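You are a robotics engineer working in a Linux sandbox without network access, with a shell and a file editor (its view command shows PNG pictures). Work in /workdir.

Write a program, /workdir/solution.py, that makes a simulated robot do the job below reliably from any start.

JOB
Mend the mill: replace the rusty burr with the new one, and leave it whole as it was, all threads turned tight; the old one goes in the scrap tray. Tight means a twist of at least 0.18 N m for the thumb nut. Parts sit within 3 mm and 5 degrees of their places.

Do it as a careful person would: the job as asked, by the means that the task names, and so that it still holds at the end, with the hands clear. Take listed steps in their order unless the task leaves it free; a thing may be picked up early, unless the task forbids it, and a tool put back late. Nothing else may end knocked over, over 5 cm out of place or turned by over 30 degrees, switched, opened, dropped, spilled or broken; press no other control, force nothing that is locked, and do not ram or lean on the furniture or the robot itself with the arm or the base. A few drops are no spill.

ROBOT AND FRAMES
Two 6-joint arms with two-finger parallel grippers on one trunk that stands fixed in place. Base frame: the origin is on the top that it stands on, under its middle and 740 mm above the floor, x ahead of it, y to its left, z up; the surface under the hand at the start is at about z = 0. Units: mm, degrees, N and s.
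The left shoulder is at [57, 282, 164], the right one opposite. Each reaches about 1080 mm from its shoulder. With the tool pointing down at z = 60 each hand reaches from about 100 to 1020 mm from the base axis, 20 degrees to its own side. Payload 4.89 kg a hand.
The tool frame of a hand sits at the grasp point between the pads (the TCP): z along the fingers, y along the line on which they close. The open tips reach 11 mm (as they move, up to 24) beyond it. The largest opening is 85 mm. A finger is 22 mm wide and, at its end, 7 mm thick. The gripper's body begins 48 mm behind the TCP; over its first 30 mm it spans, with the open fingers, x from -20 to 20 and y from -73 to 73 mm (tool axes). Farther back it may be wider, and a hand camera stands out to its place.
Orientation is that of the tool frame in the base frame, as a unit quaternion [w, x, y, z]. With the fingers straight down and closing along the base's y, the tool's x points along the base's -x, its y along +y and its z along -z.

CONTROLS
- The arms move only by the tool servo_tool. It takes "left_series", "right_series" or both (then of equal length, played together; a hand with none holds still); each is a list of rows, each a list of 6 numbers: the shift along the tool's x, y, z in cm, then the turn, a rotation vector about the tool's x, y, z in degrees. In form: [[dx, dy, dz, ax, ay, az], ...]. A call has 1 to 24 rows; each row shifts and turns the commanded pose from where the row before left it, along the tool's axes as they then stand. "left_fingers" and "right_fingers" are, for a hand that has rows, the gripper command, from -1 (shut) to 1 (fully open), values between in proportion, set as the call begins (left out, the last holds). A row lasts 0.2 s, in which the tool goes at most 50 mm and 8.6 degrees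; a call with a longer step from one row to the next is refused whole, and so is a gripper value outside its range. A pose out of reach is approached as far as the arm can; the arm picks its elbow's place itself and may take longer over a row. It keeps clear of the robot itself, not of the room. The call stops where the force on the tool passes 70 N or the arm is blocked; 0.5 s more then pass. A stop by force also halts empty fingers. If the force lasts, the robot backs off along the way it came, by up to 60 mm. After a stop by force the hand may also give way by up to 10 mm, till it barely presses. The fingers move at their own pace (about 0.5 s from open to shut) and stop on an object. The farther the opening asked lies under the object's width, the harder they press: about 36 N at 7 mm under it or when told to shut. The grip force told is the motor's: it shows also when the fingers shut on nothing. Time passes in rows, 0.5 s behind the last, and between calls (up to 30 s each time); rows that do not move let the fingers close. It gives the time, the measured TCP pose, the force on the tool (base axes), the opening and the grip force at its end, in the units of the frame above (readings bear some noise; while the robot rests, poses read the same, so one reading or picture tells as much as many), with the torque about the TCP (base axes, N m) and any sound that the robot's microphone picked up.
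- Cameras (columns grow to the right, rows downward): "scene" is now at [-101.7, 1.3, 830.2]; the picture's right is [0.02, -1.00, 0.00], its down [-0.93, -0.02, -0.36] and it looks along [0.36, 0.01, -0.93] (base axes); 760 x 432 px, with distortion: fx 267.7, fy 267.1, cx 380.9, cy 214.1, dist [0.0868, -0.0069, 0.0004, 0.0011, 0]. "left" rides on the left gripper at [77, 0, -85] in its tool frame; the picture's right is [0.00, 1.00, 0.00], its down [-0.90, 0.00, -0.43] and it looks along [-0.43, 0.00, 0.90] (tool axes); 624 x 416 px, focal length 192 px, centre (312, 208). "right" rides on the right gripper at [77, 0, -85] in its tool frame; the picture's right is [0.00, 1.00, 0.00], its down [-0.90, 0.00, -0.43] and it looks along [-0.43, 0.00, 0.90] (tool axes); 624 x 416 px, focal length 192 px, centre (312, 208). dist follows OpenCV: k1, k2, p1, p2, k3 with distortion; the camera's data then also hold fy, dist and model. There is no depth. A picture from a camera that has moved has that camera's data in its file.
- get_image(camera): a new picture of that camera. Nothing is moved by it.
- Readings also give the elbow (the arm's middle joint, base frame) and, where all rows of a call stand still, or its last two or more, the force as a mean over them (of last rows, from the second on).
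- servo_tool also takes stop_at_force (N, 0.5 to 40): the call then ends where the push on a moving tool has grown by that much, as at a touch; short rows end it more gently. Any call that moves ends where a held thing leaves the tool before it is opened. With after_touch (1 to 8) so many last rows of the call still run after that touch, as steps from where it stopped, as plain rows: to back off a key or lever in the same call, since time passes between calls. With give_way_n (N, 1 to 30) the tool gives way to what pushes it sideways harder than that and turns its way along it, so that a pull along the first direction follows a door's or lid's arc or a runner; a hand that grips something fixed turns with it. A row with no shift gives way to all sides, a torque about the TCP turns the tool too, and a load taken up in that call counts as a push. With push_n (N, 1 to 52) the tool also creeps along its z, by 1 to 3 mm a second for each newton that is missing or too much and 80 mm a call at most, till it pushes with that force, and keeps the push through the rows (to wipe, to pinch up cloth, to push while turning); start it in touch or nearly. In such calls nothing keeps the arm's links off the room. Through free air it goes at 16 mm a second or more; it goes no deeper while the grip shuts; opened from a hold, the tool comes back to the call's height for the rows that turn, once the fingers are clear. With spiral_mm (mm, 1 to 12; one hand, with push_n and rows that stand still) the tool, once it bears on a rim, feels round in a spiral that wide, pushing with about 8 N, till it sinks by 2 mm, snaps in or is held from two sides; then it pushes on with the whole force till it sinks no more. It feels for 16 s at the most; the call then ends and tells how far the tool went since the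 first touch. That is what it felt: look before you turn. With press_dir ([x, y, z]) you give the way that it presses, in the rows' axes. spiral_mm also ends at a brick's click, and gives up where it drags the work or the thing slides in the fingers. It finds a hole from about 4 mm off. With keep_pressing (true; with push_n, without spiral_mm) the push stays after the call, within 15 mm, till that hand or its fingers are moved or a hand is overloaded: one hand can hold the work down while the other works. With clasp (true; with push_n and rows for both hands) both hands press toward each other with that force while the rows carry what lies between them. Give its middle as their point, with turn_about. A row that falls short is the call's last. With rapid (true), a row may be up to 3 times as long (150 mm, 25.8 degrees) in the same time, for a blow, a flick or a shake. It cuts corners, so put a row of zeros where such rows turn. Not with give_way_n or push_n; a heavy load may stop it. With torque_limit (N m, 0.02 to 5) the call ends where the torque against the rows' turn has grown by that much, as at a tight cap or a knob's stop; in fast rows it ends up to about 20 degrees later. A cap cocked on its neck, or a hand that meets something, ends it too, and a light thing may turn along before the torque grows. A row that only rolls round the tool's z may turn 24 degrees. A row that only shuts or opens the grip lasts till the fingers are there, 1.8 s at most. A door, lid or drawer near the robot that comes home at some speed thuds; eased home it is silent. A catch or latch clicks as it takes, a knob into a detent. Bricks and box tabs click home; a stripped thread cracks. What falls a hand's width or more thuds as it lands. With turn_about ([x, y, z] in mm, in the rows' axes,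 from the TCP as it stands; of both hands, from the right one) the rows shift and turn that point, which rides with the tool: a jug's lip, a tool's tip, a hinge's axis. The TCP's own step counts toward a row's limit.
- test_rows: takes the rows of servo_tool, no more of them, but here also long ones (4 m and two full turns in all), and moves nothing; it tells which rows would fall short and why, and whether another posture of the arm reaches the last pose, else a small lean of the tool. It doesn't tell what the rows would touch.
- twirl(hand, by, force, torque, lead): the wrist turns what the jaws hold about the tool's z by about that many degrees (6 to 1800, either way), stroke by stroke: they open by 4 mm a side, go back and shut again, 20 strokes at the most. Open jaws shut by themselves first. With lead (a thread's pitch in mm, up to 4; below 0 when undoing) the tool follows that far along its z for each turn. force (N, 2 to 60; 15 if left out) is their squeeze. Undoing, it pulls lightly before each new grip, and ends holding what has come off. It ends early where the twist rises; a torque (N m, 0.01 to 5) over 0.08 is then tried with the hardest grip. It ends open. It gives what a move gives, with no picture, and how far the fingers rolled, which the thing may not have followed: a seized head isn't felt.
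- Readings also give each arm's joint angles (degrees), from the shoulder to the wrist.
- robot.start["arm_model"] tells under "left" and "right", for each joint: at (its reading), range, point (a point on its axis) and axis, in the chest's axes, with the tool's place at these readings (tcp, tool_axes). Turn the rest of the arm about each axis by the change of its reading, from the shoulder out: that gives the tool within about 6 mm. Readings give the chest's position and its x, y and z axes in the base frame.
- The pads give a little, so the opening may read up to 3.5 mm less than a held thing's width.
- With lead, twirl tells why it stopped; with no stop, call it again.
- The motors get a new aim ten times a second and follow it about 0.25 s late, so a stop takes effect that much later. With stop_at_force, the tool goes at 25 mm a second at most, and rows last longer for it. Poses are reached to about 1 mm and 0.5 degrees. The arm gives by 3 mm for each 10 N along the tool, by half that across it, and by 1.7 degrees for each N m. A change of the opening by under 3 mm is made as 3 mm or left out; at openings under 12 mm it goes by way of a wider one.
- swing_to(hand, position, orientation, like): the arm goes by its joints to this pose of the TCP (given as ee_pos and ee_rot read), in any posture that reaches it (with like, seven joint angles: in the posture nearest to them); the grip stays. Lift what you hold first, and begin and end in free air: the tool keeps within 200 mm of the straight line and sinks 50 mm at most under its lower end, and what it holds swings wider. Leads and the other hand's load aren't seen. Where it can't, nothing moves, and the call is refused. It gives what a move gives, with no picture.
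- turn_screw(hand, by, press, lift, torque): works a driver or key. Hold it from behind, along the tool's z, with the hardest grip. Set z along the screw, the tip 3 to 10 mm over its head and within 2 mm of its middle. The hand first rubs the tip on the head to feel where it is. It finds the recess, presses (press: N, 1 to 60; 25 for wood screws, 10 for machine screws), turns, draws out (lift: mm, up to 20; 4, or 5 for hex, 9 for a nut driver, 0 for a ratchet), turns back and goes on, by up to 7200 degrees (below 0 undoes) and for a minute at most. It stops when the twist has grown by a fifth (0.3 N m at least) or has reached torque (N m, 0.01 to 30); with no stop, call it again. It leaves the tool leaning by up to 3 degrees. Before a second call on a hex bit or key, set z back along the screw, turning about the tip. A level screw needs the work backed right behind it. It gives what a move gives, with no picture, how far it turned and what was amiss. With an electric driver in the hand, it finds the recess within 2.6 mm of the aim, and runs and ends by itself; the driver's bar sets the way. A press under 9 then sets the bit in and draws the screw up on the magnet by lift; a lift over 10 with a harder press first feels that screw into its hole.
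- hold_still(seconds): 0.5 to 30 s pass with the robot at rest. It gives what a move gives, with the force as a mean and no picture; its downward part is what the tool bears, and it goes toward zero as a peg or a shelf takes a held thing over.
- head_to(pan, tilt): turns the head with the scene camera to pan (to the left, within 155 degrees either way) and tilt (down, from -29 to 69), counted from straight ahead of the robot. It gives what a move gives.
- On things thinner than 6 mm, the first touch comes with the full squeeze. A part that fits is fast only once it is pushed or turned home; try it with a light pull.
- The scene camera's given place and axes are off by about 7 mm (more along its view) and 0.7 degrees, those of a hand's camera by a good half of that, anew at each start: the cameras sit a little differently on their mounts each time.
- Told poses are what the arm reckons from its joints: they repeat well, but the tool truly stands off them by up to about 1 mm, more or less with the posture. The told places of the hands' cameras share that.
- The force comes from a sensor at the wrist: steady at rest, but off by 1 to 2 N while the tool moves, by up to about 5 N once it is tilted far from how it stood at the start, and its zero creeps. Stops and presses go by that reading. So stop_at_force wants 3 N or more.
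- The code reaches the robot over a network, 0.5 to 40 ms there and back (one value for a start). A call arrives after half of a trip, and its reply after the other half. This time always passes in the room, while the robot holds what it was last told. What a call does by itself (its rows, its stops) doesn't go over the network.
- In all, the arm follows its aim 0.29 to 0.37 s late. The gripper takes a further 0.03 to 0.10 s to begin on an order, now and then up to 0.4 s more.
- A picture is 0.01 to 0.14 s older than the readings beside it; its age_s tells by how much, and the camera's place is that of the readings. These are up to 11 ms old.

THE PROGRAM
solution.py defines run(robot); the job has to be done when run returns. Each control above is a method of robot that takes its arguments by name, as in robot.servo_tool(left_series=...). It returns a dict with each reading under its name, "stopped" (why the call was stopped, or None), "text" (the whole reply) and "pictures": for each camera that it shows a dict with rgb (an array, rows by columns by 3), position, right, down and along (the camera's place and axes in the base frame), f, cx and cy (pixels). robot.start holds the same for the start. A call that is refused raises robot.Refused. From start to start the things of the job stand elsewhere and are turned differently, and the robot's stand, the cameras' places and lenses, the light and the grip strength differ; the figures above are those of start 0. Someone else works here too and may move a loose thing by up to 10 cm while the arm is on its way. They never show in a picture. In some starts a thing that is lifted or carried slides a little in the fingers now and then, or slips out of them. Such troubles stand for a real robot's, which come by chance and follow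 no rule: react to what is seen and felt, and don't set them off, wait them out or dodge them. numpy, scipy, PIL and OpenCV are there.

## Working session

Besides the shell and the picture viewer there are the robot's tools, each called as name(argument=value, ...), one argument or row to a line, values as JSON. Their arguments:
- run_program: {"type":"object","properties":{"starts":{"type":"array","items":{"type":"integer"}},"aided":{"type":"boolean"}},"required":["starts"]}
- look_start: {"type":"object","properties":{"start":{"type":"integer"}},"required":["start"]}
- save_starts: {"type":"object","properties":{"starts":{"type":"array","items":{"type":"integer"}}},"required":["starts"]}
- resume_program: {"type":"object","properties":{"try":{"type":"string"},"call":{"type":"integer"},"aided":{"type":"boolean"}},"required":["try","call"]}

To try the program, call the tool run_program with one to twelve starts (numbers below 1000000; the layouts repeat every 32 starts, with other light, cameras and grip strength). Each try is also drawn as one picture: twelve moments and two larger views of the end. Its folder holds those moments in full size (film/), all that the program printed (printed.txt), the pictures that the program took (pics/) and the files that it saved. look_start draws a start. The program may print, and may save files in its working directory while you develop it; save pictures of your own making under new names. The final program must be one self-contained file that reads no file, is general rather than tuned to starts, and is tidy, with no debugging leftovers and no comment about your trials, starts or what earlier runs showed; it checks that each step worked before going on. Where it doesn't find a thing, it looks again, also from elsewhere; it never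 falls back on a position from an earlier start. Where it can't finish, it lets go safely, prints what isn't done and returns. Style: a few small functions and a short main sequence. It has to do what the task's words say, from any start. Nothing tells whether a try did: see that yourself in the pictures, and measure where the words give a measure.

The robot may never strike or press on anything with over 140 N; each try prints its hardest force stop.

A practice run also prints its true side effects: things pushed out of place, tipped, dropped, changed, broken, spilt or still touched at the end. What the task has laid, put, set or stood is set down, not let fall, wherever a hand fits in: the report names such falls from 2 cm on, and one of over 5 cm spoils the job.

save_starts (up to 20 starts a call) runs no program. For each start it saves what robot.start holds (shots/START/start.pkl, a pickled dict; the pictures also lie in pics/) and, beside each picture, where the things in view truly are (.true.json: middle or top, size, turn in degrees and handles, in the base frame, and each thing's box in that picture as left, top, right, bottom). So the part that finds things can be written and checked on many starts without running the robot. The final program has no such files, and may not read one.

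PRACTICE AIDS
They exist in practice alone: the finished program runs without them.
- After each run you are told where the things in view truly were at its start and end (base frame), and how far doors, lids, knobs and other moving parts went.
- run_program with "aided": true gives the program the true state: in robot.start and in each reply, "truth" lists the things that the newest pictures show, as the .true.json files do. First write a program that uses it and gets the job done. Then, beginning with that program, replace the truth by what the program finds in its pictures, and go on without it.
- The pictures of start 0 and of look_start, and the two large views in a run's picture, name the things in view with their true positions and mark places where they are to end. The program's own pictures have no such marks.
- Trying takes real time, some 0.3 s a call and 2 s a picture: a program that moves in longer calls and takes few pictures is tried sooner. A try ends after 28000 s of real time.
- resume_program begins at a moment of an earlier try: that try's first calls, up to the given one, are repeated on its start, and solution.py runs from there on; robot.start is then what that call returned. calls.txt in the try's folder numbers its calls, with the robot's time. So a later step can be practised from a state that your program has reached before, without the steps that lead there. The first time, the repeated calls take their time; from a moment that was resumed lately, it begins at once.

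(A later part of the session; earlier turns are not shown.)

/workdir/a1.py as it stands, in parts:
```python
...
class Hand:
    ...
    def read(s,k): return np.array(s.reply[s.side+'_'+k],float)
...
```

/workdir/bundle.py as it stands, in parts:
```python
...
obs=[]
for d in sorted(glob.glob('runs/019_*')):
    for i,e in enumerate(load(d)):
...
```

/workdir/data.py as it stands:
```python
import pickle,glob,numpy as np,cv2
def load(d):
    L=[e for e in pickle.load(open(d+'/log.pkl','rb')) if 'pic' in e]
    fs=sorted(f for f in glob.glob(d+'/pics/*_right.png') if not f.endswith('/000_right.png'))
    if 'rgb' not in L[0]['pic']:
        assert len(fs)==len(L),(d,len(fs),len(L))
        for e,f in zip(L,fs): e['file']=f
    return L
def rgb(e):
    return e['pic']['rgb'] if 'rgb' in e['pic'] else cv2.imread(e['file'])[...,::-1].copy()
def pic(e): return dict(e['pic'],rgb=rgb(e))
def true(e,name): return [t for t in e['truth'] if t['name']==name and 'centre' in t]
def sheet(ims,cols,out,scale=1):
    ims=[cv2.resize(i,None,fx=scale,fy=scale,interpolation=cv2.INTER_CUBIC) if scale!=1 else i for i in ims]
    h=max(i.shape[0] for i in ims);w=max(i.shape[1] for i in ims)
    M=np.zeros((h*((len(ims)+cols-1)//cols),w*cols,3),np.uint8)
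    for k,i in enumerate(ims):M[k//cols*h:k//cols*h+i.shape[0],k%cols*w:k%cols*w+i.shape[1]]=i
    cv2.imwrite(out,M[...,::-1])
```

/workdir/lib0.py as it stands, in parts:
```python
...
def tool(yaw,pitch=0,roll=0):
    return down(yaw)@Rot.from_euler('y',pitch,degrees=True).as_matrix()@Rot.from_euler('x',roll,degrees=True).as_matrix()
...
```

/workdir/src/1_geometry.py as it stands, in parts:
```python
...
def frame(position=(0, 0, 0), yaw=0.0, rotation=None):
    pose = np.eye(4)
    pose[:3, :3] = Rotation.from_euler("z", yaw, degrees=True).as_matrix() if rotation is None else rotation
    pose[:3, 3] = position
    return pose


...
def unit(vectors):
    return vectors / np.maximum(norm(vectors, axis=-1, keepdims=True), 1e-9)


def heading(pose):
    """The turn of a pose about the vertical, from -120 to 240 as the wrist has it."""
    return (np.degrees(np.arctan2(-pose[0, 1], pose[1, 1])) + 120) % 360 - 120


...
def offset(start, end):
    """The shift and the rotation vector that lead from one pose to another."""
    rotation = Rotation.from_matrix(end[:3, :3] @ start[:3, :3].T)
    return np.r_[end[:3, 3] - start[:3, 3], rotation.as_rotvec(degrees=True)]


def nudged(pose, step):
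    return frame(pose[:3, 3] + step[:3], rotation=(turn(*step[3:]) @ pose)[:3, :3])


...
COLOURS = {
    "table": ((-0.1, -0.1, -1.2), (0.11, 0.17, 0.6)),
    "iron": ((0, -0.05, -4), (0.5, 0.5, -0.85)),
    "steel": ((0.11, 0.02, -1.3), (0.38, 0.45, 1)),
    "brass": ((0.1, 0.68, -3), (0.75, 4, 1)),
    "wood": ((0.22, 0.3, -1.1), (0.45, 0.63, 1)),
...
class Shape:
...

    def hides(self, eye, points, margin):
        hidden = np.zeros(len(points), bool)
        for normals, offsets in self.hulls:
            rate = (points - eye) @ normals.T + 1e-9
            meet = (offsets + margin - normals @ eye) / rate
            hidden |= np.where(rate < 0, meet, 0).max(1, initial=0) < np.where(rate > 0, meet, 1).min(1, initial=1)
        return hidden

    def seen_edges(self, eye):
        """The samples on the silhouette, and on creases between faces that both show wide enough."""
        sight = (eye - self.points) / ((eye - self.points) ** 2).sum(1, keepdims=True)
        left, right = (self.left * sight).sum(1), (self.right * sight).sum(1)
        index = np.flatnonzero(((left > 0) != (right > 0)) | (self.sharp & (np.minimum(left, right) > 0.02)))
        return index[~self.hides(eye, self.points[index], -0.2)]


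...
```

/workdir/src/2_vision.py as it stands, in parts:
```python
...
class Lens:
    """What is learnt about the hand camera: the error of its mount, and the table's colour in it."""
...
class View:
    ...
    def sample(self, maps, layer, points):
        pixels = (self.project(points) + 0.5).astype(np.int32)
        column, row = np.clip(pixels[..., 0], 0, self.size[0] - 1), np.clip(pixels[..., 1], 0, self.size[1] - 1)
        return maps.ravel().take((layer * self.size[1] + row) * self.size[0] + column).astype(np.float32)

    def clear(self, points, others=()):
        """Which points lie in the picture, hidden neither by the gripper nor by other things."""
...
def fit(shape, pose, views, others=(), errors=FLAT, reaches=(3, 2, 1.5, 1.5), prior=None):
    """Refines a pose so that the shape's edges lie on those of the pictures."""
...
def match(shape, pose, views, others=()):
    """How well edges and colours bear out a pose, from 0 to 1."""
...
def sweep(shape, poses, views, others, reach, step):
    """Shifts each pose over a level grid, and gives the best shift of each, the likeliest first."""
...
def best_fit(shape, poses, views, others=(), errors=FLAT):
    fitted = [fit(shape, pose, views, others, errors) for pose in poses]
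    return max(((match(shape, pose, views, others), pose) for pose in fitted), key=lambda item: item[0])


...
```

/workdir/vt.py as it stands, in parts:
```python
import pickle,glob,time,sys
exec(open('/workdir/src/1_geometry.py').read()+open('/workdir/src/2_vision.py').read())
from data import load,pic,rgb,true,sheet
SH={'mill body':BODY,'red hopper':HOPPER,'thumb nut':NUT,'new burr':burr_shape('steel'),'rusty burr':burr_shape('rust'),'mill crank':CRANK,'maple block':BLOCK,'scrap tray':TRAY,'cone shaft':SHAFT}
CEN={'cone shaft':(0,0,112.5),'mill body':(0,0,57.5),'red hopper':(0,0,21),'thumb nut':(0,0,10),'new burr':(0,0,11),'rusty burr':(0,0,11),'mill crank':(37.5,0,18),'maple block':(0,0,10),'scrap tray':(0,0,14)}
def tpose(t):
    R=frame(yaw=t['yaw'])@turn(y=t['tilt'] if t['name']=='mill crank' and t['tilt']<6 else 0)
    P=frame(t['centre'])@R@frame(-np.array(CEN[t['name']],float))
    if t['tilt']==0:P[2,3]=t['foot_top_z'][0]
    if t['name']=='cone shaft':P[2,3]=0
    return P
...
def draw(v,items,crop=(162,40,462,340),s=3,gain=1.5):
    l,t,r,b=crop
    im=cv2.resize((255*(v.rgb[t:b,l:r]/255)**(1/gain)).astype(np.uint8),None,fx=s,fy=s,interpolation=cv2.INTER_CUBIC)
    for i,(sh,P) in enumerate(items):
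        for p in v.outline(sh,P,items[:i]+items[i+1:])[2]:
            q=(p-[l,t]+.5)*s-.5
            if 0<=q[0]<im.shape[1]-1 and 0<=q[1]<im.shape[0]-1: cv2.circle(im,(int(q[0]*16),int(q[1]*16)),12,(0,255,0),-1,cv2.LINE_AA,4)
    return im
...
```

```bash
cd /workdir; python3 - <<'E'
import re
s=open('src/1_geometry.py').read()
old=s[s.index('    def hides(self'):s.index('    def seen_edges')]
new='''    def hides(self, eye, points, margin):
        """Which points cannot be seen from the eye."""
        near = norm(np.cross(unit(points - eye), self.middle - eye), axis=1) < self.radius + 2
        hidden, rays = np.zeros(len(points), bool), points[near] - eye
        for normals, offsets in self.hulls:
            rate = rays @ normals.T + 1e-9
            meet = (offsets + margin - normals @ eye) / rate
            hidden[near] |= np.where(rate < 0, meet, 0).max(1, initial=0) < np.where(rate > 0, meet, 1).min(1, initial=1)
        return hidden

'''
s=s.replace(old,new);open('src/1_geometry.py','w').write(s)
E
cat > /tmp/t3.py <<'E'
exec(open('/workdir/vt.py').read())
CELL=6
GRID=np.stack(np.meshgrid(np.arange(30,520,CELL),np.arange(-420,500,CELL),np.arange(CELL/2,280,CELL),indexing='ij'),-1).astype(np.float32)
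def colour_share(colour,points,views,others):
    flat=points.reshape(-1,3);total=count=0
    for view in views:
        seen=view.clear(flat,others)
        total,count=total+seen*view.sample(view.colours,list(COLOURS).index(colour),flat),count+seen
    return (total/(count+.5)).reshape(points.shape[:-1])
def peaks(share,points,size,most):
    share=ndimage.gaussian_filter(share,size/CELL/3,mode='constant')
    top=(share==ndimage.maximum_filter(share,int(2*size/CELL)+1))&(share>0.1*share.max())
    return points[top][np.argsort(-share[top])[:most]]
for d in sorted(glob.glob('runs/019_*')):
    t0=time.time();L=load(d);lens=Lens(pic(L[1]));V=[view(e,lens) for e in L[:2]]
    out=[]
    for name,colour,z0,zc,size,sym in(('red hopper','red',100,115,60,180),('scrap tray','blue',0,15,60,180),('maple block','wood',0,20,60,180)):
        sh=SH[name];pts=GRID[:,:,int(zc/CELL)]
        tr=true(L[1],name)+true(L[0],name);T=tpose(tr[0]) if tr else None
        res=[]
        for p in peaks(colour_share(colour,pts,V,[]),pts,size,3):
            for vv in ([V[1]],[V[0]]):
                c=sweep(sh,[frame((p[0],p[1],z0),y) for y in range(0,sym,6)],vv,[],30,3)
                res.append(best_fit(sh,c[:2],vv))
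        print(d[-7:],name,' | '.join('%.2f d%.0f y%.0f'%(s,norm(offset(T,P)[:2]),(offset(T,P)[5]+90)%180-90) if T is not None else '%.2f'%s for s,P in res),'%.1f'%(time.time()-t0))
E
python3 /tmp/t3.py
```

```text
start10 red hopper 0.33 d2 y5 | 0.53 d4 y0 | 0.23 d375 y51 | 0.15 d401 y-84 | 0.10 d349 y-6 | 0.00 d330 y78 2.2
start10 scrap tray 0.63 d2 y-0 | 0.43 d2 y3 2.5
start10 maple block 0.29 d348 y25 | 0.23 d350 y25 | 0.55 d5 y-1 | 0.63 d4 y0 | 0.33 d282 y26 | 0.37 d294 y-65 3.2
start12 red hopper 0.38 d3 y-2 | 0.41 d3 y2 | 0.10 d395 y-87 | 0.00 d377 y81 | 0.09 d417 y65 | 0.00 d414 y81 2.0
start12 scrap tray 0.56 d5 y-0 | 0.55 d7 y-0 2.3
start12 maple block 0.43 d5 y-3 | 0.46 d3 y-3 | 0.21 d289 y2 | 0.23 d291 y3 | 0.22 d261 y-88 | 0.37 d246 y3 3.0
start14 red hopper 0.56 d2 y1 | 0.44 d5 y6 | 0.06 d365 y70 | 0.00 d367 y84 | 0.19 d223 y49 | 0.12 d247 y0 2.0
start14 scrap tray 0.51 d6 y-1 | 0.36 d7 y0 2.2
start14 maple block 0.27 d329 y27 | 0.23 d329 y28 | 0.43 d4 y2 | 0.59 d4 y-0 | 0.27 d278 y-63 | 0.42 d266 y27 3.0
start15 red hopper 0.56 d7 y-1 | 0.52 d9 y-1 | 0.17 d198 y-2 | 0.14 d194 y3 | 0.08 d398 y-2 | 0.05 d421 y70 2.1
start15 scrap tray 0.52 d11 y-0 | 0.45 d14 y-0 2.4
start15 maple block 0.60 d6 y0 | 0.58 d7 y-2 | 0.25 d334 y-18 | 0.23 d334 y-18 | 0.22 d701 y71 | 0.32 d708 y-50 3.2
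start17 red hopper 0.49 d6 y1 | 0.53 d6 y1 | 0.05 d397 y-6 | 0.00 d392 y79 | 0.12 d211 y-33 | 0.10 d225 y-24 1.9
start17 scrap tray 0.39 d7 y-2 | 0.34 d32 y-1 2.1
start17 maple block 0.31 d699 y-67 | 0.35 d702 y-67 | 0.55 d7 y-0 | 0.62 d6 y-1 | 0.14 d311 y21 | 0.11 d316 y29 2.9
start18 red hopper 0.52 d5 y-0 | 0.44 d6 y5 | 0.09 d420 y-19 | 0.00 d407 y65 | 0.15 d208 y-6 | 0.12 d218 y65 1.9
start18 scrap tray 0.39 d8 y-4 | 0.41 d10 y0 2.1
start18 maple block 0.37 d718 y73 | 0.36 d730 y-52 | 0.53 d6 y-0 | 0.64 d6 y-0 | 0.15 d251 y73 | 0.17 d251 y73 2.9
_start2 red hopper 0.43 d5 y-2 | 0.43 d6 y-1 | 0.13 d138 y88 | 0.11 d159 y-22 | 0.09 d406 y-15 | 0.05 d452 y-87 2.0
_start2 scrap tray 0.64 d6 y-0 | 0.57 d7 y-0 2.2
_start2 maple block 0.22 d347 y15 | 0.24 d343 y15 | 0.48 d9 y-2 | 0.53 d6 y1 | 0.32 d295 y15 | 0.44 d289 y15 3.0
_start4 red hopper 0.53 d2 y-0 | 0.54 d1 y10 | 0.09 d445 y4 | 0.00 d381 y76 | 0.08 d396 y62 | 0.00 d396 y76 1.7
_start4 scrap tray 0.59 d1 y1 | 0.55 d2 y1 2.0
_start4 maple block 0.47 d6 y-0 | 0.61 d2 y2 | 0.29 d315 y23 | 0.26 d314 y23 | 0.32 d252 y-68 | 0.38 d240 y23 2.7
_start5 red hopper 0.33 d6 y-0 | 0.33 d2 y0 | 0.06 d385 y25 | 0.00 d366 y-66 | 0.07 d393 y-52 | 0.00 d373 y-66 1.8
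_start5 scrap tray 0.37 d2 y-2 | 0.39 d1 y2 2.1
_start5 maple block 0.25 d357 y-1 | 0.23 d357 y-1 | 0.55 d1 y0 | 0.49 d2 y0 | 0.30 d288 y-1 | 0.35 d285 y-2 2.8
_start7 red hopper 0.24 d9 y2 | 0.41 d3 y2 | 0.10 d382 y21 | 0.00 d376 y-76 | 0.12 d451 y30 | 0.00 d391 y-76 1.7
_start7 scrap tray 0.46 d2 y-1 | 0.45 d2 y-1 1.9
_start7 maple block 0.25 d283 y-6 | 0.18 d291 y-4 | 0.55 d5 y-2 | 0.50 d4 y1 | 0.30 d250 y85 | 0.38 d248 y85 2.6
_start8 red hopper 0.40 d3 y1 | 0.50 d5 y1 | 0.13 d196 y-3 | 0.11 d240 y-46 | 0.10 d322 y-76 | 0.00 d282 y-89 1.9
_start8 scrap tray 0.45 | 0.17 2.1
_start8 maple block 0.23 d345 y12 | 0.20 d332 y10 | 0.51 d2 y1 | 0.48 d2 y-0 | 0.32 d247 y14 | 0.37 d246 y13 2.7
_start9 red hopper 0.37 d8 y-5 | 0.53 d6 y-4 | 0.14 d402 y37 | 0.00 d355 y-64 | 0.13 d409 y38 | 0.00 d344 y-64 1.6
_start9 scrap tray 0.71 d8 y-0 | 0.48 d17 y89 1.9
_start9 maple block 0.26 d343 y10 | 0.27 d340 y10 | 0.64 d5 y-1 | 0.67 d6 y-1 | 0.33 d276 y10 | 0.46 d272 y10 2.6
```

```bash
cd /workdir; cat > /tmp/t4.py <<'E'
exec(open('/workdir/vt.py').read())
cal=pickle.load(open('cal.pkl','rb'))
HELD=(1,.3,3,1,3,4)
names=sys.argv[1].split(',');ims=[]
for d in sorted(glob.glob('runs/019_*'))[int(sys.argv[2]):int(sys.argv[3])]:
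    L=load(d);lens=Lens(pic(L[1]));lens.correction=cal[d]
    line='';held=None
    for e in L:
        k,_,name=e['tag'].partition(' ')
        if name not in names or k in('far','carry'):continue
        ts=true(e,name)
        if not ts: line+=' %s:none'%k;continue
        t=min(ts,key=lambda t:norm(np.array(t['centre'])-e['p']));T=tpose(t);v=view(e,lens);sh=SH[name]
        oth=[(SH[o['name']],tpose(o)) for o in e['truth'] if o['name'] in SH and 'centre' in o and o is not t]
        if k in('pre','low','grip','left'):
            G=nudged(T,np.r_[np.random.uniform(-2,2,2),0,0,0,np.random.uniform(-2,2)*(name!='thumb nut')])
            c=sweep(sh,[G],[v],oth,6,1);s,P=best_fit(sh,c,[v],oth)
            if k=='grip':held=inv(v.tool)@P
        else:
            G=v.tool@held;F=frame(v.tool[:3,3],heading(v.tool))
            P=fit(sh,G,[v],oth,(1,1,3,2,2,4));s=match(sh,P,[v],oth)
        H=inv(v.tool)@P;HT=inv(v.tool)@T
        line+=' %s %.2f(%.1f %.1f %.1f|%.1f)'%(k,s,*H[:3,3][:2],H[2,3]-HT[2,3],offset(T,P)[5])
        if k in('pre','grip','over'):ims.append(draw(v,[(sh,P)],(232,90,392,290),2))
        if k=='left' or (k=='down' and name=='thumb nut' and e['p'][2]>100):print(d[-7:],name[-5:],line);line=''
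sheet(ims[:24],6,'/tmp/a.png')
E
python3 /tmp/t4.py "thumb nut" 0 12
```

```text
start10 b nut  pre 0.65(-0.0 1.0 0.0|-0.1) low 0.74(0.5 1.4 0.0|-0.0) grip 0.74(0.5 0.1 0.0|0.1) held 0.70(0.1 0.2 -0.8|-47.1) over 0.66(0.7 -0.1 -0.4|-48.3) down 0.69(0.5 -0.3 0.3|-47.1) left 0.67(0.7 -0.4 0.0|-0.3)
start10 b nut  pre 0.71(-0.2 -1.0 -0.0|-0.0) low 0.72(0.6 -1.4 -0.0|-0.1) grip 0.75(0.2 -0.5 0.0|0.2) held 0.77(0.2 -0.1 -0.3|-156.7) over 0.66(0.7 -0.0 0.8|-156.4) down 0.69(0.6 -0.1 1.0|-156.4) left 0.67(1.9 0.4 -0.0|0.2)
start12 b nut  pre 0.44(-0.0 1.3 0.0|0.1) low 0.46(-0.3 1.3 0.0|0.1) grip 0.56(-0.0 0.1 0.0|0.1) held 0.63(-0.4 0.4 -1.2|-46.1) over 0.55(0.0 0.3 -0.4|-45.9) down 0.55(-0.2 0.3 -0.9|-46.0) left 0.50(0.1 -0.1 0.0|-0.0)
start12 b nut  pre 0.43(-0.8 -0.4 0.0|-0.2) low 0.49(-1.1 -1.1 0.0|-0.2) grip 0.51(-2.0 0.2 0.0|0.0) held 0.67(-1.6 0.3 -0.1|134.9) over 0.18(-2.1 0.4 -3.3|135.2) down 0.18(-2.1 0.2 -3.7|135.2) left 0.50(-0.3 0.3 0.0|-0.1)
start12 b nut  pre 0.51(-1.0 -0.6 -0.0|-0.3) low 0.53(-1.2 -1.4 -0.0|0.2) grip 0.56(-1.6 0.4 -0.0|-0.1) held 0.63(-1.5 0.3 0.9|-0.0) over 0.52(-1.2 0.3 -0.7|-0.0) down 0.65(-1.1 0.5 -1.0|-0.1)
start12 b nut  pre 0.53(-0.5 1.2 0.0|-0.1) low 0.53(-0.8 1.4 0.0|0.2) grip 0.55(-0.9 0.1 0.0|0.0) held 0.66(-1.1 0.1 0.4|0.1) over 0.65(-0.7 0.3 -0.3|-0.2) down 0.61(-1.0 0.5 -0.9|0.8)
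start15 b nut  pre 0.60(0.5 -0.0 0.0|-0.2) low 0.69(0.4 0.0 0.0|-0.1) grip 0.68(0.5 -0.2 0.0|-0.2) held 0.53(0.3 0.0 -0.1|-34.5) over 0.39(0.5 -0.2 -1.3|-34.6) down 0.38(0.3 -0.2 -0.7|-34.2) left 0.46(-1.3 -0.3 -0.0|-0.1)
start15 b nut  pre 0.60(-0.9 -0.3 -0.0|0.2) low 0.65(0.1 -0.5 -0.0|-0.0) grip 0.70(-0.2 0.6 -0.0|0.0) held 0.45(-0.1 0.3 0.2|123.7) over 0.74(-0.1 0.3 0.4|123.5) down 0.60(-0.4 0.3 -0.5|123.7) left 0.65(-0.2 0.3 0.0|-0.0)
start15 b nut  pre 0.58(-1.4 -0.7 0.0|-0.2) low 0.43(-1.1 -0.5 0.0|-0.3) grip 0.37(-1.3 -0.2 -0.0|0.2) held 0.41(-1.0 -0.2 -0.1|0.4) over 0.58(-0.9 -0.4 0.5|0.4) down 0.66(-1.1 -0.4 0.2|-1.8)
start15 b nut  pre 0.67(0.8 -0.2 0.0|0.1) low 0.62(0.4 0.5 -0.0|0.1) grip 0.59(0.8 0.1 -0.0|0.4) held 0.78(0.6 0.2 0.5|0.5) over 0.68(1.1 0.3 0.6|0.4) down 0.71(1.3 0.5 0.7|0.4)
start17 b nut  pre 0.54(-1.5 -2.6 -0.0|0.1) low 0.49(-0.7 -2.0 -0.0|-0.1) grip 0.60(-0.8 -0.6 -0.0|-0.0) held 0.71(-0.4 -0.1 0.3|18.9) over 0.59(-1.1 -0.3 -0.1|19.2) down 0.65(-0.9 -0.5 0.1|19.3) left 0.55(-0.5 -0.6 0.0|-0.0)
start17 b nut  pre 0.48(-0.5 2.1 0.0|0.1) low 0.52(0.1 1.9 0.0|0.1) grip 0.60(0.2 1.0 0.0|0.2) held 0.64(-0.2 0.3 0.2|127.1) over 0.42(0.1 0.3 -1.1|127.6) down 0.30(0.2 0.4 -0.4|127.5) left 0.55(-1.0 -0.7 -0.0|-0.0)
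start17 b nut  pre 0.56(-0.3 0.4 0.0|-0.1) low 0.55(-1.6 -0.9 0.0|0.0) grip 0.63(-1.6 -0.3 0.0|0.2) held 0.69(-1.7 -0.5 0.9|0.4) over 0.58(-1.2 -0.5 -1.5|0.4) down 0.61(-1.0 -0.6 -0.8|0.5)
start17 b nut  pre 0.49(4.1 -7.2 -0.0|0.1) low 0.53(-0.6 -0.6 0.0|-0.0) grip 0.61(-0.6 -0.6 0.0|-0.1) held 0.52(-0.5 -0.6 -0.7|-0.2) over 0.63(-0.3 -0.2 0.7|-0.2) down 0.65(-0.0 -0.3 0.9|0.8)
start18 b nut  pre 0.67(0.9 -0.9 -0.0|0.1) low 0.64(0.2 0.7 0.0|0.2) grip 0.67(0.3 -0.0 0.0|0.0) held 0.42(0.6 0.4 -0.7|-64.9) over 0.63(0.3 -0.0 -0.6|-64.8) down 0.67(0.4 -0.1 -0.7|-64.7) left 0.61(0.6 0.0 0.0|0.0)
_start2 b nut  pre 0.59(0.1 0.4 -0.0|0.2) low 0.58(0.2 0.6 -0.0|0.2) grip 0.67(0.2 0.2 -0.0|0.0) held 0.67(-0.2 0.0 -0.5|-48.0) over 0.59(0.4 0.2 -0.1|-46.3) down 0.60(0.1 0.1 0.2|-46.1) left 0.52(0.8 -0.3 -0.0|-0.1)
_start2 b nut  pre 0.53(-0.2 -0.1 -0.0|-0.3) low 0.55(-0.6 -0.4 -0.0|-0.2) grip 0.60(-1.1 -0.6 -0.0|-0.1) held 0.70(-1.1 -0.2 -0.0|131.6) over 0.67(-0.5 -0.4 0.3|131.8) down 0.68(-0.8 -0.3 -0.2|131.9) left 0.61(0.1 -0.1 -0.0|-0.0)
_start4 b nut  pre 0.69(-0.1 0.4 0.0|0.1) low 0.69(0.3 0.9 0.0|0.2) grip 0.77(-0.1 0.6 -0.0|0.2) held 0.47(0.1 0.1 -0.9|-53.7) over 0.70(-0.1 0.5 0.2|-54.5) down 0.69(-0.5 0.5 0.1|-53.4) left 0.67(-0.2 0.4 0.0|-0.3)
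_start4 b nut  pre 0.68(0.8 -0.7 -0.0|-0.1) low 0.66(0.5 -0.6 -0.0|-0.1) grip 0.72(0.5 -0.7 -0.0|-0.0) held 0.71(0.0 -0.5 -1.1|125.1) over 0.61(0.3 -0.1 -0.2|125.1) down 0.45(0.7 -0.1 -0.4|125.9) left 0.55(0.1 0.8 0.0|-0.2)
_start4 b nut  pre 0.62(0.5 0.3 -0.0|-0.2) low 0.72(0.7 0.6 -0.0|-0.3) grip 0.72(0.0 0.7 -0.0|-0.4) held 0.71(0.4 0.7 0.7|-0.8) over 0.73(0.3 0.8 -0.5|-0.7) down 0.73(0.3 0.7 -0.4|0.0)
_start4 b nut  pre 0.61(0.8 7.2 0.0|0.2) low 0.61(-1.0 0.8 -0.0|-0.1) grip 0.70(-1.2 0.7 -0.0|-0.3) held 0.77(-1.0 0.5 0.1|-0.4) over 0.62(-1.3 0.0 0.3|-0.3) down 0.66(-1.2 0.2 -0.1|0.7)
_start5 b nut  pre 0.37(-0.0 0.3 -0.0|-0.0) low 0.53(-0.8 -1.0 0.0|0.1) grip 0.53(0.4 0.7 -0.0|-0.1) held 0.41(0.0 0.4 -1.4|-16.2) over 0.63(0.3 0.1 0.6|-17.1) down 0.52(0.3 0.3 -0.1|-16.3) left 0.56(0.4 0.1 0.0|-0.5)
_start5 b nut  pre 0.50(0.0 2.1 -0.0|-0.1) low 0.49(0.2 1.5 -0.0|0.2) grip 0.57(0.1 0.4 -0.0|0.2) held 0.68(0.4 0.1 -2.1|-145.0) over 0.19(0.3 0.5 -5.2|-144.8) down 0.16(0.1 0.3 -5.7|-144.7) left 0.59(-0.6 0.1 -0.0|-0.2)
_start5 b nut  pre 0.58(0.5 -0.2 0.0|0.0) low 0.51(-0.7 -1.3 0.0|0.1) grip 0.56(-0.6 -0.6 0.0|0.1) held 0.57(-0.6 -0.3 0.7|0.1) over 0.54(-0.7 -0.3 -0.1|0.3) down 0.54(-0.7 -0.3 0.0|0.2)
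_start5 b nut  pre 0.10(-10.0 -10.5 0.0|0.0) pre 0.46(-43.2 -55.1 0.0|0.1) pre 0.58(-0.5 -1.2 0.0|-0.2) low 0.61(0.1 -1.2 0.0|0.0) grip 0.61(-0.7 0.2 -0.0|0.2) held 0.53(-0.4 0.3 0.7|0.1) over 0.68(-0.5 0.0 -0.4|0.2) down 0.63(-0.3 -0.0 -1.2|0.3)
_start7 b nut  pre 0.62(-0.2 -1.1 -0.0|0.2) low 0.68(-0.5 -0.3 -0.0|0.0) grip 0.64(-0.6 -0.2 0.0|-0.2) held 0.66(-0.5 -0.4 0.3|-26.2) over 0.77(-0.5 -0.7 -0.8|-26.1) down 0.83(-0.6 -0.8 -0.8|-26.1) left 0.62(-1.0 -0.7 0.0|-0.0)
_start7 b nut  pre 0.68(0.4 -0.1 -0.0|0.1) low 0.61(0.5 -0.0 -0.0|-0.2) grip 0.76(0.1 -0.9 -0.0|0.1) held 0.70(0.5 -0.9 0.3|-156.0) over 0.70(-0.1 -0.6 -0.5|-156.4) down 0.72(-0.3 -0.6 -0.9|-156.3) left 0.60(-0.7 -0.6 -0.0|0.0)
_start7 b nut  pre 0.60(-0.9 -0.5 -0.0|-0.2) low 0.73(0.8 -0.8 -0.0|-0.2) grip 0.80(1.0 -0.7 -0.0|0.0) held 0.80(1.5 -1.0 -0.8|-0.0) over 0.66(1.1 -0.4 -1.1|-0.0) down 0.73(1.2 -0.3 -0.7|-0.1)
_start7 b nut  pre 0.63(5.0 0.8 -0.0|0.1) low 0.64(-1.7 0.4 0.0|-0.1) grip 0.68(-1.3 0.3 0.0|-0.0) held 0.63(-1.0 0.3 -0.4|-0.1) over 0.50(-1.2 0.2 0.7|-0.4) down 0.60(-0.8 -0.1 0.6|1.7)
_start8 b nut  pre 0.41(-0.4 -0.5 -0.0|-0.1) low 0.48(-1.3 -1.0 -0.0|-0.0) grip 0.55(-0.8 -0.5 -0.0|-0.2) held 0.65(-0.6 0.1 0.7|-38.4) over 0.60(-0.6 -0.6 1.1|-38.1) down 0.62(-0.5 -0.9 1.3|-39.1) left 0.52(-0.0 -1.0 0.0|0.1)
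_start8 b nut  pre 0.48(1.0 -0.0 0.0|0.2) low 0.45(0.3 -0.3 -0.0|-0.1) grip 0.59(0.4 0.6 0.0|0.1) held 0.64(0.6 0.4 0.2|-166.8) over 0.36(0.4 0.0 0.8|-166.4) down 0.34(0.3 0.2 0.5|-166.5) left 0.50(1.6 0.2 -0.0|-0.1)
_start8 b nut  pre 0.56(-0.7 -1.9 0.0|0.2) low 0.59(-0.7 -1.3 0.0|0.2) grip 0.60(-0.4 -0.9 0.0|-0.2) held 0.60(0.2 -0.8 -0.2|-0.3) over 0.52(-0.2 -0.6 -0.5|-0.5) down 0.61(-0.4 -1.0 -1.0|-2.9)
_start9 b nut  pre 0.60(-1.4 1.7 -0.0|-0.0) low 0.68(-1.4 2.1 -0.0|-0.4) grip 0.57(-1.2 0.4 -0.0|0.1) held 0.48(-0.7 0.1 1.2|-14.6) over 0.66(-0.7 0.6 0.2|-14.3) down 0.70(-0.7 0.5 0.4|-14.4) left 0.71(-0.8 0.0 0.0|-0.1)
_start9 b nut  pre 0.69(-0.5 -2.0 -0.0|0.2) low 0.68(-0.5 -1.9 -0.0|0.1) grip 0.74(-0.6 -0.8 0.0|-0.1) held 0.48(-0.4 -0.7 0.3|-74.3) over 0.44(-0.6 -0.4 0.2|-74.0) down 0.49(-0.9 -0.3 0.7|-74.0) left 0.61(0.1 0.3 -0.0|0.1)
_start9 b nut  pre 0.68(0.2 -0.8 0.0|-0.3) low 0.72(-0.2 0.4 0.0|-0.1) grip 0.66(-0.0 0.3 0.0|-0.0) held 0.50(0.2 0.4 -0.2|0.1) over 0.70(0.2 0.4 0.0|0.1) down 0.66(-0.1 0.3 -0.3|0.1)
_start9 b nut  pre 0.62(-0.1 1.1 -0.0|-0.1) low 0.65(0.0 0.5 -0.0|-0.1) grip 0.69(-0.5 0.5 -0.0|-0.1) held 0.61(-0.2 0.5 0.0|-0.0) over 0.49(-0.2 0.3 0.2|-0.3) down 0.46(-0.2 0.3 -0.1|-0.3)
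```

View /tmp/a.png

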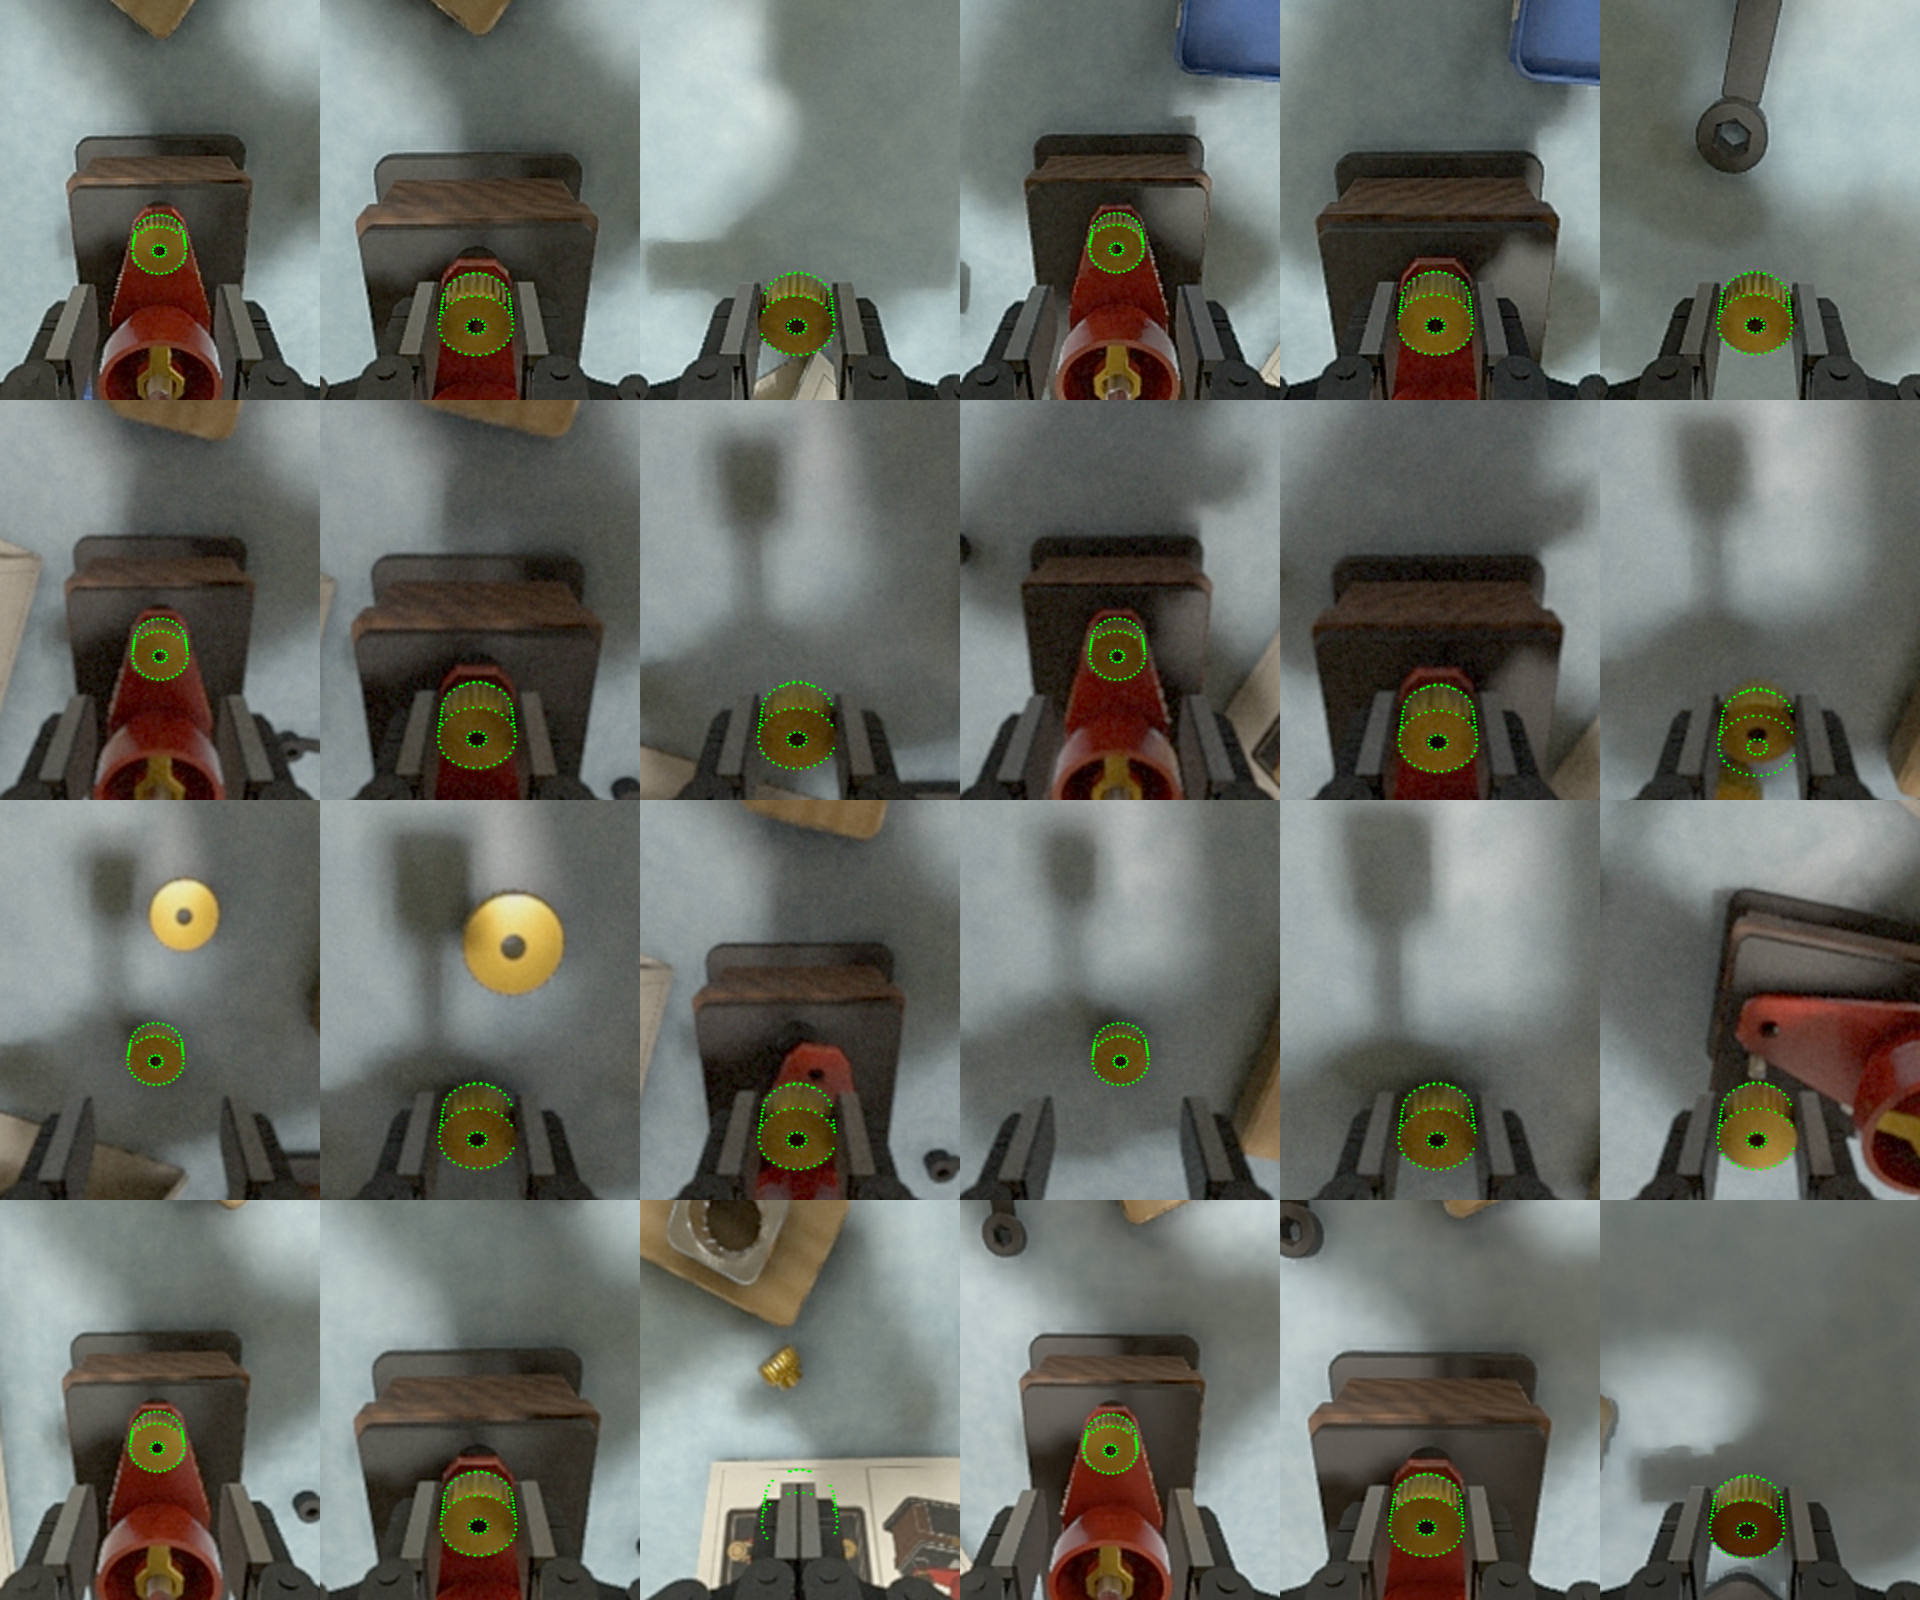

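```bash
cd /workdir; python3 /tmp/t4.py "red hopper,new burr,rusty burr,mill crank" 3 9 | cut -c1-230; cp /tmp/a.png /tmp/b.png
```

```text
start15 crank  pre 0.71(1.0 -0.2 -0.0|-0.2) low 0.59(-0.5 0.4 0.0|0.4) grip 0.53(-1.0 0.7 0.0|0.9) held 0.71(-0.8 -0.2 -0.5|0.1) over 0.78(-0.8 -0.5 -0.8|-0.2) down 0.71(-0.7 -0.3 -0.5|-0.4) left 0.76(-0.4 -0.6 -0.0|-0.5)
start15 opper  pre 0.69(0.3 -1.1 0.0|0.7) low 0.75(0.3 -0.7 -0.0|0.3) grip 0.77(0.6 -0.2 0.0|0.4) held 0.75(0.4 -0.1 0.3|0.4) over 0.69(0.6 -0.2 0.7|0.2) down 0.67(0.7 -0.1 0.2|0.3) left 0.61(1.0 -0.1 0.0|0.1)
start15  burr  pre 0.83(0.7 -1.2 0.0|0.2) low 0.80(1.6 -0.7 -0.0|-0.1) grip 0.79(1.9 -0.3 -0.0|-0.4) held 0.64(2.0 -0.4 -0.3|-0.9) over 0.58(1.5 -0.2 0.2|-1.3) down 0.00(1.9 -0.3 0.2|-1.1) left 0.00(2.1 7.3 -0.0|0.7)
start15  burr  pre 0.67(0.8 -1.0 -0.0|0.1) low 0.64(0.5 -0.6 -0.0|0.8) grip 0.67(0.7 -0.3 -0.0|0.0) held 0.55(0.9 -0.4 -0.8|-0.4) over 0.69(0.9 -0.4 -0.9|-0.0) down 0.74(0.9 -0.5 -0.5|-0.1) left 0.77(0.8 -0.4 -0.0|-0.3)
start15 opper  pre 0.60(1.2 -1.2 -0.0|-0.2) low 0.65(0.9 -1.0 -0.0|0.4) grip 0.59(0.4 -0.4 0.0|-1.0) held 0.68(0.8 -0.2 0.2|0.1) over 0.76(0.6 -0.4 0.8|-1.0) down 0.70(0.3 -0.6 0.0|-1.3) left 0.73(1.0 -0.5 -0.0|-0.4)
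start15 crank  pre 0.77(2.2 11.8 -0.0|-0.4) low 0.72(-0.3 -0.4 -0.0|-0.4) grip 0.62(-0.2 -0.2 -0.0|0.1) held 0.75(-0.8 -0.1 -0.4|-0.2) over 0.76(-0.5 -0.1 -0.7|-0.0) down 0.74(-0.4 -0.6 -0.9|0.1) left 0.44(0.2 2.7 -0.0|0.9)
start17 crank  pre 0.58(0.0 -0.4 0.0|0.5) low 0.56(-1.0 -0.2 -0.0|0.4) grip 0.56(-1.4 -0.9 0.0|-0.0) held 0.65(-0.9 -0.3 -0.4|0.2) over 0.69(-1.2 -0.4 -1.3|0.3) down 0.54(-1.1 -0.7 -1.0|0.3) left 0.72(-0.9 -0.9 -0.0|0.2)
start17 opper  pre 0.60(-0.7 -1.6 -0.0|-0.4) low 0.61(-0.7 -1.5 -0.0|-0.4) grip 0.60(-0.8 -0.7 -0.0|0.4) held 0.64(-0.2 -0.5 -0.5|0.1) over 0.65(-0.8 -0.8 -0.1|0.1) down 0.64(-0.5 -0.5 -0.5|0.3) left 0.64(-0.7 -0.3 0.0|0.3)
start17  burr  pre 0.72(-0.4 -0.9 0.0|-0.2) low 0.70(-0.2 -0.2 -0.0|0.5) grip 0.65(-0.2 -0.2 -0.0|0.0) held 0.55(-0.2 -0.6 0.2|0.1) over 0.50(0.3 -0.2 0.1|-0.0) down 0.00(-0.2 -0.2 0.1|-0.1) left 0.00(2.2 7.4 0.0|-1.6)
start17  burr  pre 0.47(-2.2 -0.1 -0.0|1.4) low 0.40(-1.8 -0.6 -0.0|-1.6) grip 0.31(-3.2 -1.0 -0.0|0.4) held 0.34(-2.4 -0.5 0.0|0.0) over 0.44(-2.8 -0.6 1.5|0.3) down 0.46(-2.5 -0.6 0.3|-0.1) left 0.66(-1.5 -0.6 -0.0|-0.4)
start17 opper  pre 0.64(-1.1 -0.1 -0.0|0.4) low 0.66(-2.1 -1.2 -0.0|0.3) grip 0.59(-1.9 -0.1 -0.0|0.2) held 0.62(-1.3 -0.3 -0.2|0.2) over 0.68(-0.9 -0.5 -0.5|-0.1) down 0.66(-1.0 -0.5 -0.8|-0.0) left 0.59(-2.2 -0.5 -0.0|-0.8)
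start17 crank  pre 0.72(0.2 -0.8 0.0|0.2) low 0.59(-1.0 -1.8 0.0|0.0) grip 0.48(-0.3 -0.3 0.0|0.3) held 0.65(-0.2 -0.4 0.3|-0.1) over 0.63(0.5 -0.4 -0.7|0.0) down 0.66(0.3 -0.2 -0.8|0.1) left 0.55(-1.2 0.2 -0.0|-0.7)
start18 crank  pre 0.67(1.8 0.1 0.0|0.6) low 0.66(-0.3 -0.1 0.0|0.3) grip 0.68(-0.3 -0.7 -0.0|-0.0) held 0.71(-0.4 -0.0 -0.6|0.0) over 0.71(-0.5 0.3 -0.4|0.2) down 0.67(-0.3 0.1 -0.8|0.1) left 0.71(-0.3 0.0 0.0|0.4)
_start2 crank  pre 0.64(1.5 0.7 -0.0|-0.2) low 0.63(-0.6 -0.3 -0.0|-0.5) grip 0.63(-0.9 0.2 -0.0|-0.3) held 0.68(-0.4 0.2 -1.3|-0.1) over 0.70(-0.8 0.1 -0.5|0.2) down 0.62(-0.1 0.1 -0.8|-0.0) left 0.71(-0.5 0.2 -0.0|0.0)
_start2 opper  pre 0.66(0.4 0.6 -0.0|-0.3) low 0.67(0.3 0.2 -0.0|-1.2) grip 0.65(0.5 0.6 -0.0|-0.0) held 0.68(1.0 0.5 -0.8|-0.4) over 0.64(0.5 0.2 0.2|-0.5) down 0.66(0.3 0.6 -0.6|-0.0) left 0.67(0.6 0.5 -0.0|-0.5)
_start2  burr  pre 0.77(0.8 0.9 -0.0|-1.6) low 0.75(0.9 0.8 -0.0|-0.5) grip 0.65(1.3 0.6 -0.0|-0.5) held 0.60(1.0 0.3 0.2|-0.2) over 0.59(0.7 0.4 0.2|-0.1) down 0.00(1.3 0.6 -0.3|-0.5) left 0.00(-6.8 4.3 -0.1|-1.7)
_start2  burr  pre 0.56(1.4 -0.6 -0.0|0.8) low 0.48(0.8 -1.1 -0.0|0.5) grip 0.38(-0.3 0.9 0.0|-0.1) held 0.30(0.1 1.0 -0.1|-0.6) over 0.56(0.3 0.5 0.8|-0.6) down 0.55(-0.2 0.7 0.8|-0.5) left 0.65(0.8 0.7 -0.0|-0.4)
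_start2 opper  pre 0.67(0.3 0.3 -0.0|-0.1) low 0.70(0.1 0.2 -0.0|0.2) grip 0.63(0.2 0.5 -0.0|-0.6) held 0.71(0.6 0.2 0.3|-0.5) over 0.72(0.8 0.3 -0.6|-0.5) down 0.70(0.7 0.4 -0.6|-0.6) left 0.64(0.3 0.4 -0.0|-0.8)
_start4 crank  pre 0.74(0.6 1.3 0.0|0.5) low 0.74(-0.7 -0.0 0.0|0.3) grip 0.76(-0.8 0.3 0.0|0.4) held 0.76(-0.9 0.5 0.4|0.3) over 0.77(-1.0 0.6 -0.4|0.4) down 0.69(-0.9 0.4 -0.7|0.3) left 0.76(-0.4 0.2 -0.0|0.2)
_start4 opper  pre 0.81(-0.1 -0.6 -0.0|0.3) low 0.79(-0.0 -0.2 0.0|-0.1) grip 0.75(0.2 0.6 -0.0|0.0) held 0.77(0.3 0.9 -0.4|0.2) over 0.75(-0.0 0.6 0.5|0.3) down 0.76(0.0 1.0 -0.2|0.4) left 0.78(-0.5 0.4 -0.0|0.2)
_start4  burr  pre 0.76(0.5 0.0 0.0|0.4) low 0.81(0.1 -0.3 0.0|0.3) grip 0.75(0.3 0.8 -0.0|0.7) held 0.68(0.3 0.9 0.6|0.4) over 0.60(-0.2 0.2 0.6|0.6) down 0.00(0.3 0.8 -0.2|1.0) left 0.00(-4.3 6.2 -0.0|-0.8)
_start4  burr  pre 0.58(0.4 0.9 -0.0|1.8) low 0.47(0.3 0.8 -0.0|1.7) grip 0.46(0.8 0.2 -0.0|-1.6) held 0.56(0.9 0.5 0.8|-0.8) over 0.67(0.7 0.5 0.4|-0.5) down 0.76(1.1 0.6 -0.1|0.1) left 0.82(0.8 1.1 -0.0|0.1)
_start4 opper  pre 0.80(0.0 1.0 -0.0|0.4) low 0.76(0.5 0.5 0.0|0.3) grip 0.75(0.7 0.7 0.0|0.4) held 0.75(0.3 0.8 0.1|0.4) over 0.80(0.4 1.0 -0.4|0.0) down 0.79(0.5 0.6 -0.3|0.1) left 0.81(0.1 0.1 0.0|0.1)
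_start4 crank  pre 0.77(0.7 3.5 0.0|0.3) low 0.76(0.9 3.9 0.0|0.3) grip 0.65(1.6 0.5 0.0|0.1) held 0.77(1.3 0.5 -0.1|0.2) over 0.77(1.7 0.5 -0.2|0.6) down 0.76(1.5 0.5 -0.8|-0.4) left 0.69(0.5 1.9 -0.0|0.4)
_start5 crank  pre 0.60(0.5 0.0 -0.0|0.3) low 0.61(-0.8 0.1 -0.0|0.5) grip 0.64(-0.8 0.6 -0.0|0.4) held 0.70(-0.6 0.6 -1.2|0.6) over 0.72(-0.8 0.4 -0.8|0.3) down 0.72(-0.5 0.5 -0.8|0.3) left 0.70(-0.8 -0.0 -0.0|0.2)
_start5 opper  pre 0.61(-0.1 0.4 -0.0|0.2) low 0.60(-0.4 -0.3 -0.0|0.2) grip 0.59(-0.3 0.9 -0.0|0.5) held 0.68(0.5 0.5 -0.7|0.2) over 0.54(0.1 0.7 0.0|0.6) down 0.60(-0.1 0.6 -0.3|0.4) left 0.61(0.0 0.2 0.0|0.0)
_start5  burr  pre 0.74(-0.1 -0.2 0.0|0.2) low 0.66(0.4 -0.5 0.0|0.4) grip 0.57(0.4 0.7 0.0|-1.1) held 0.56(0.2 0.6 0.5|-0.9) over 0.54(0.0 0.7 -0.7|-0.8) down 0.00(0.4 0.7 -0.4|-0.9) left 0.00(3.3 7.2 0.0|0.1)
_start5  burr  pre 0.55(1.8 1.4 -0.0|1.5) low 0.46(0.7 1.3 -0.0|0.2) grip 0.35(0.2 1.5 0.0|1.3) held 0.44(0.4 1.2 0.7|0.2) over 0.43(1.0 1.4 0.3|0.3) down 0.39(0.7 1.4 0.7|1.0) left 0.61(0.1 0.0 0.0|-0.2)
_start5 opper  pre 0.65(-0.4 -0.5 0.0|0.6) low 0.61(0.4 -0.2 0.0|-0.0) grip 0.57(0.5 0.3 -0.0|-0.5) held 0.58(1.0 0.3 -0.6|0.1) over 0.48(1.0 0.2 -1.0|-4.4) down 0.49(0.8 0.3 -0.7|-4.5) left 0.62(0.2 0.4 -0.0|0.1)
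_start5 crank  pre 0.68(3.8 10.4 0.0|0.2) low 0.62(-1.2 1.5 -0.0|0.3) grip 0.65(-0.6 -0.1 0.0|-0.8) held 0.71(-0.1 -0.1 0.4|-0.8) over 0.62(-0.5 -0.1 -0.3|-0.7) down 0.66(-0.2 0.1 0.4|-0.4) left 0.63(0.4 0.7 -0.0|0.0)
```

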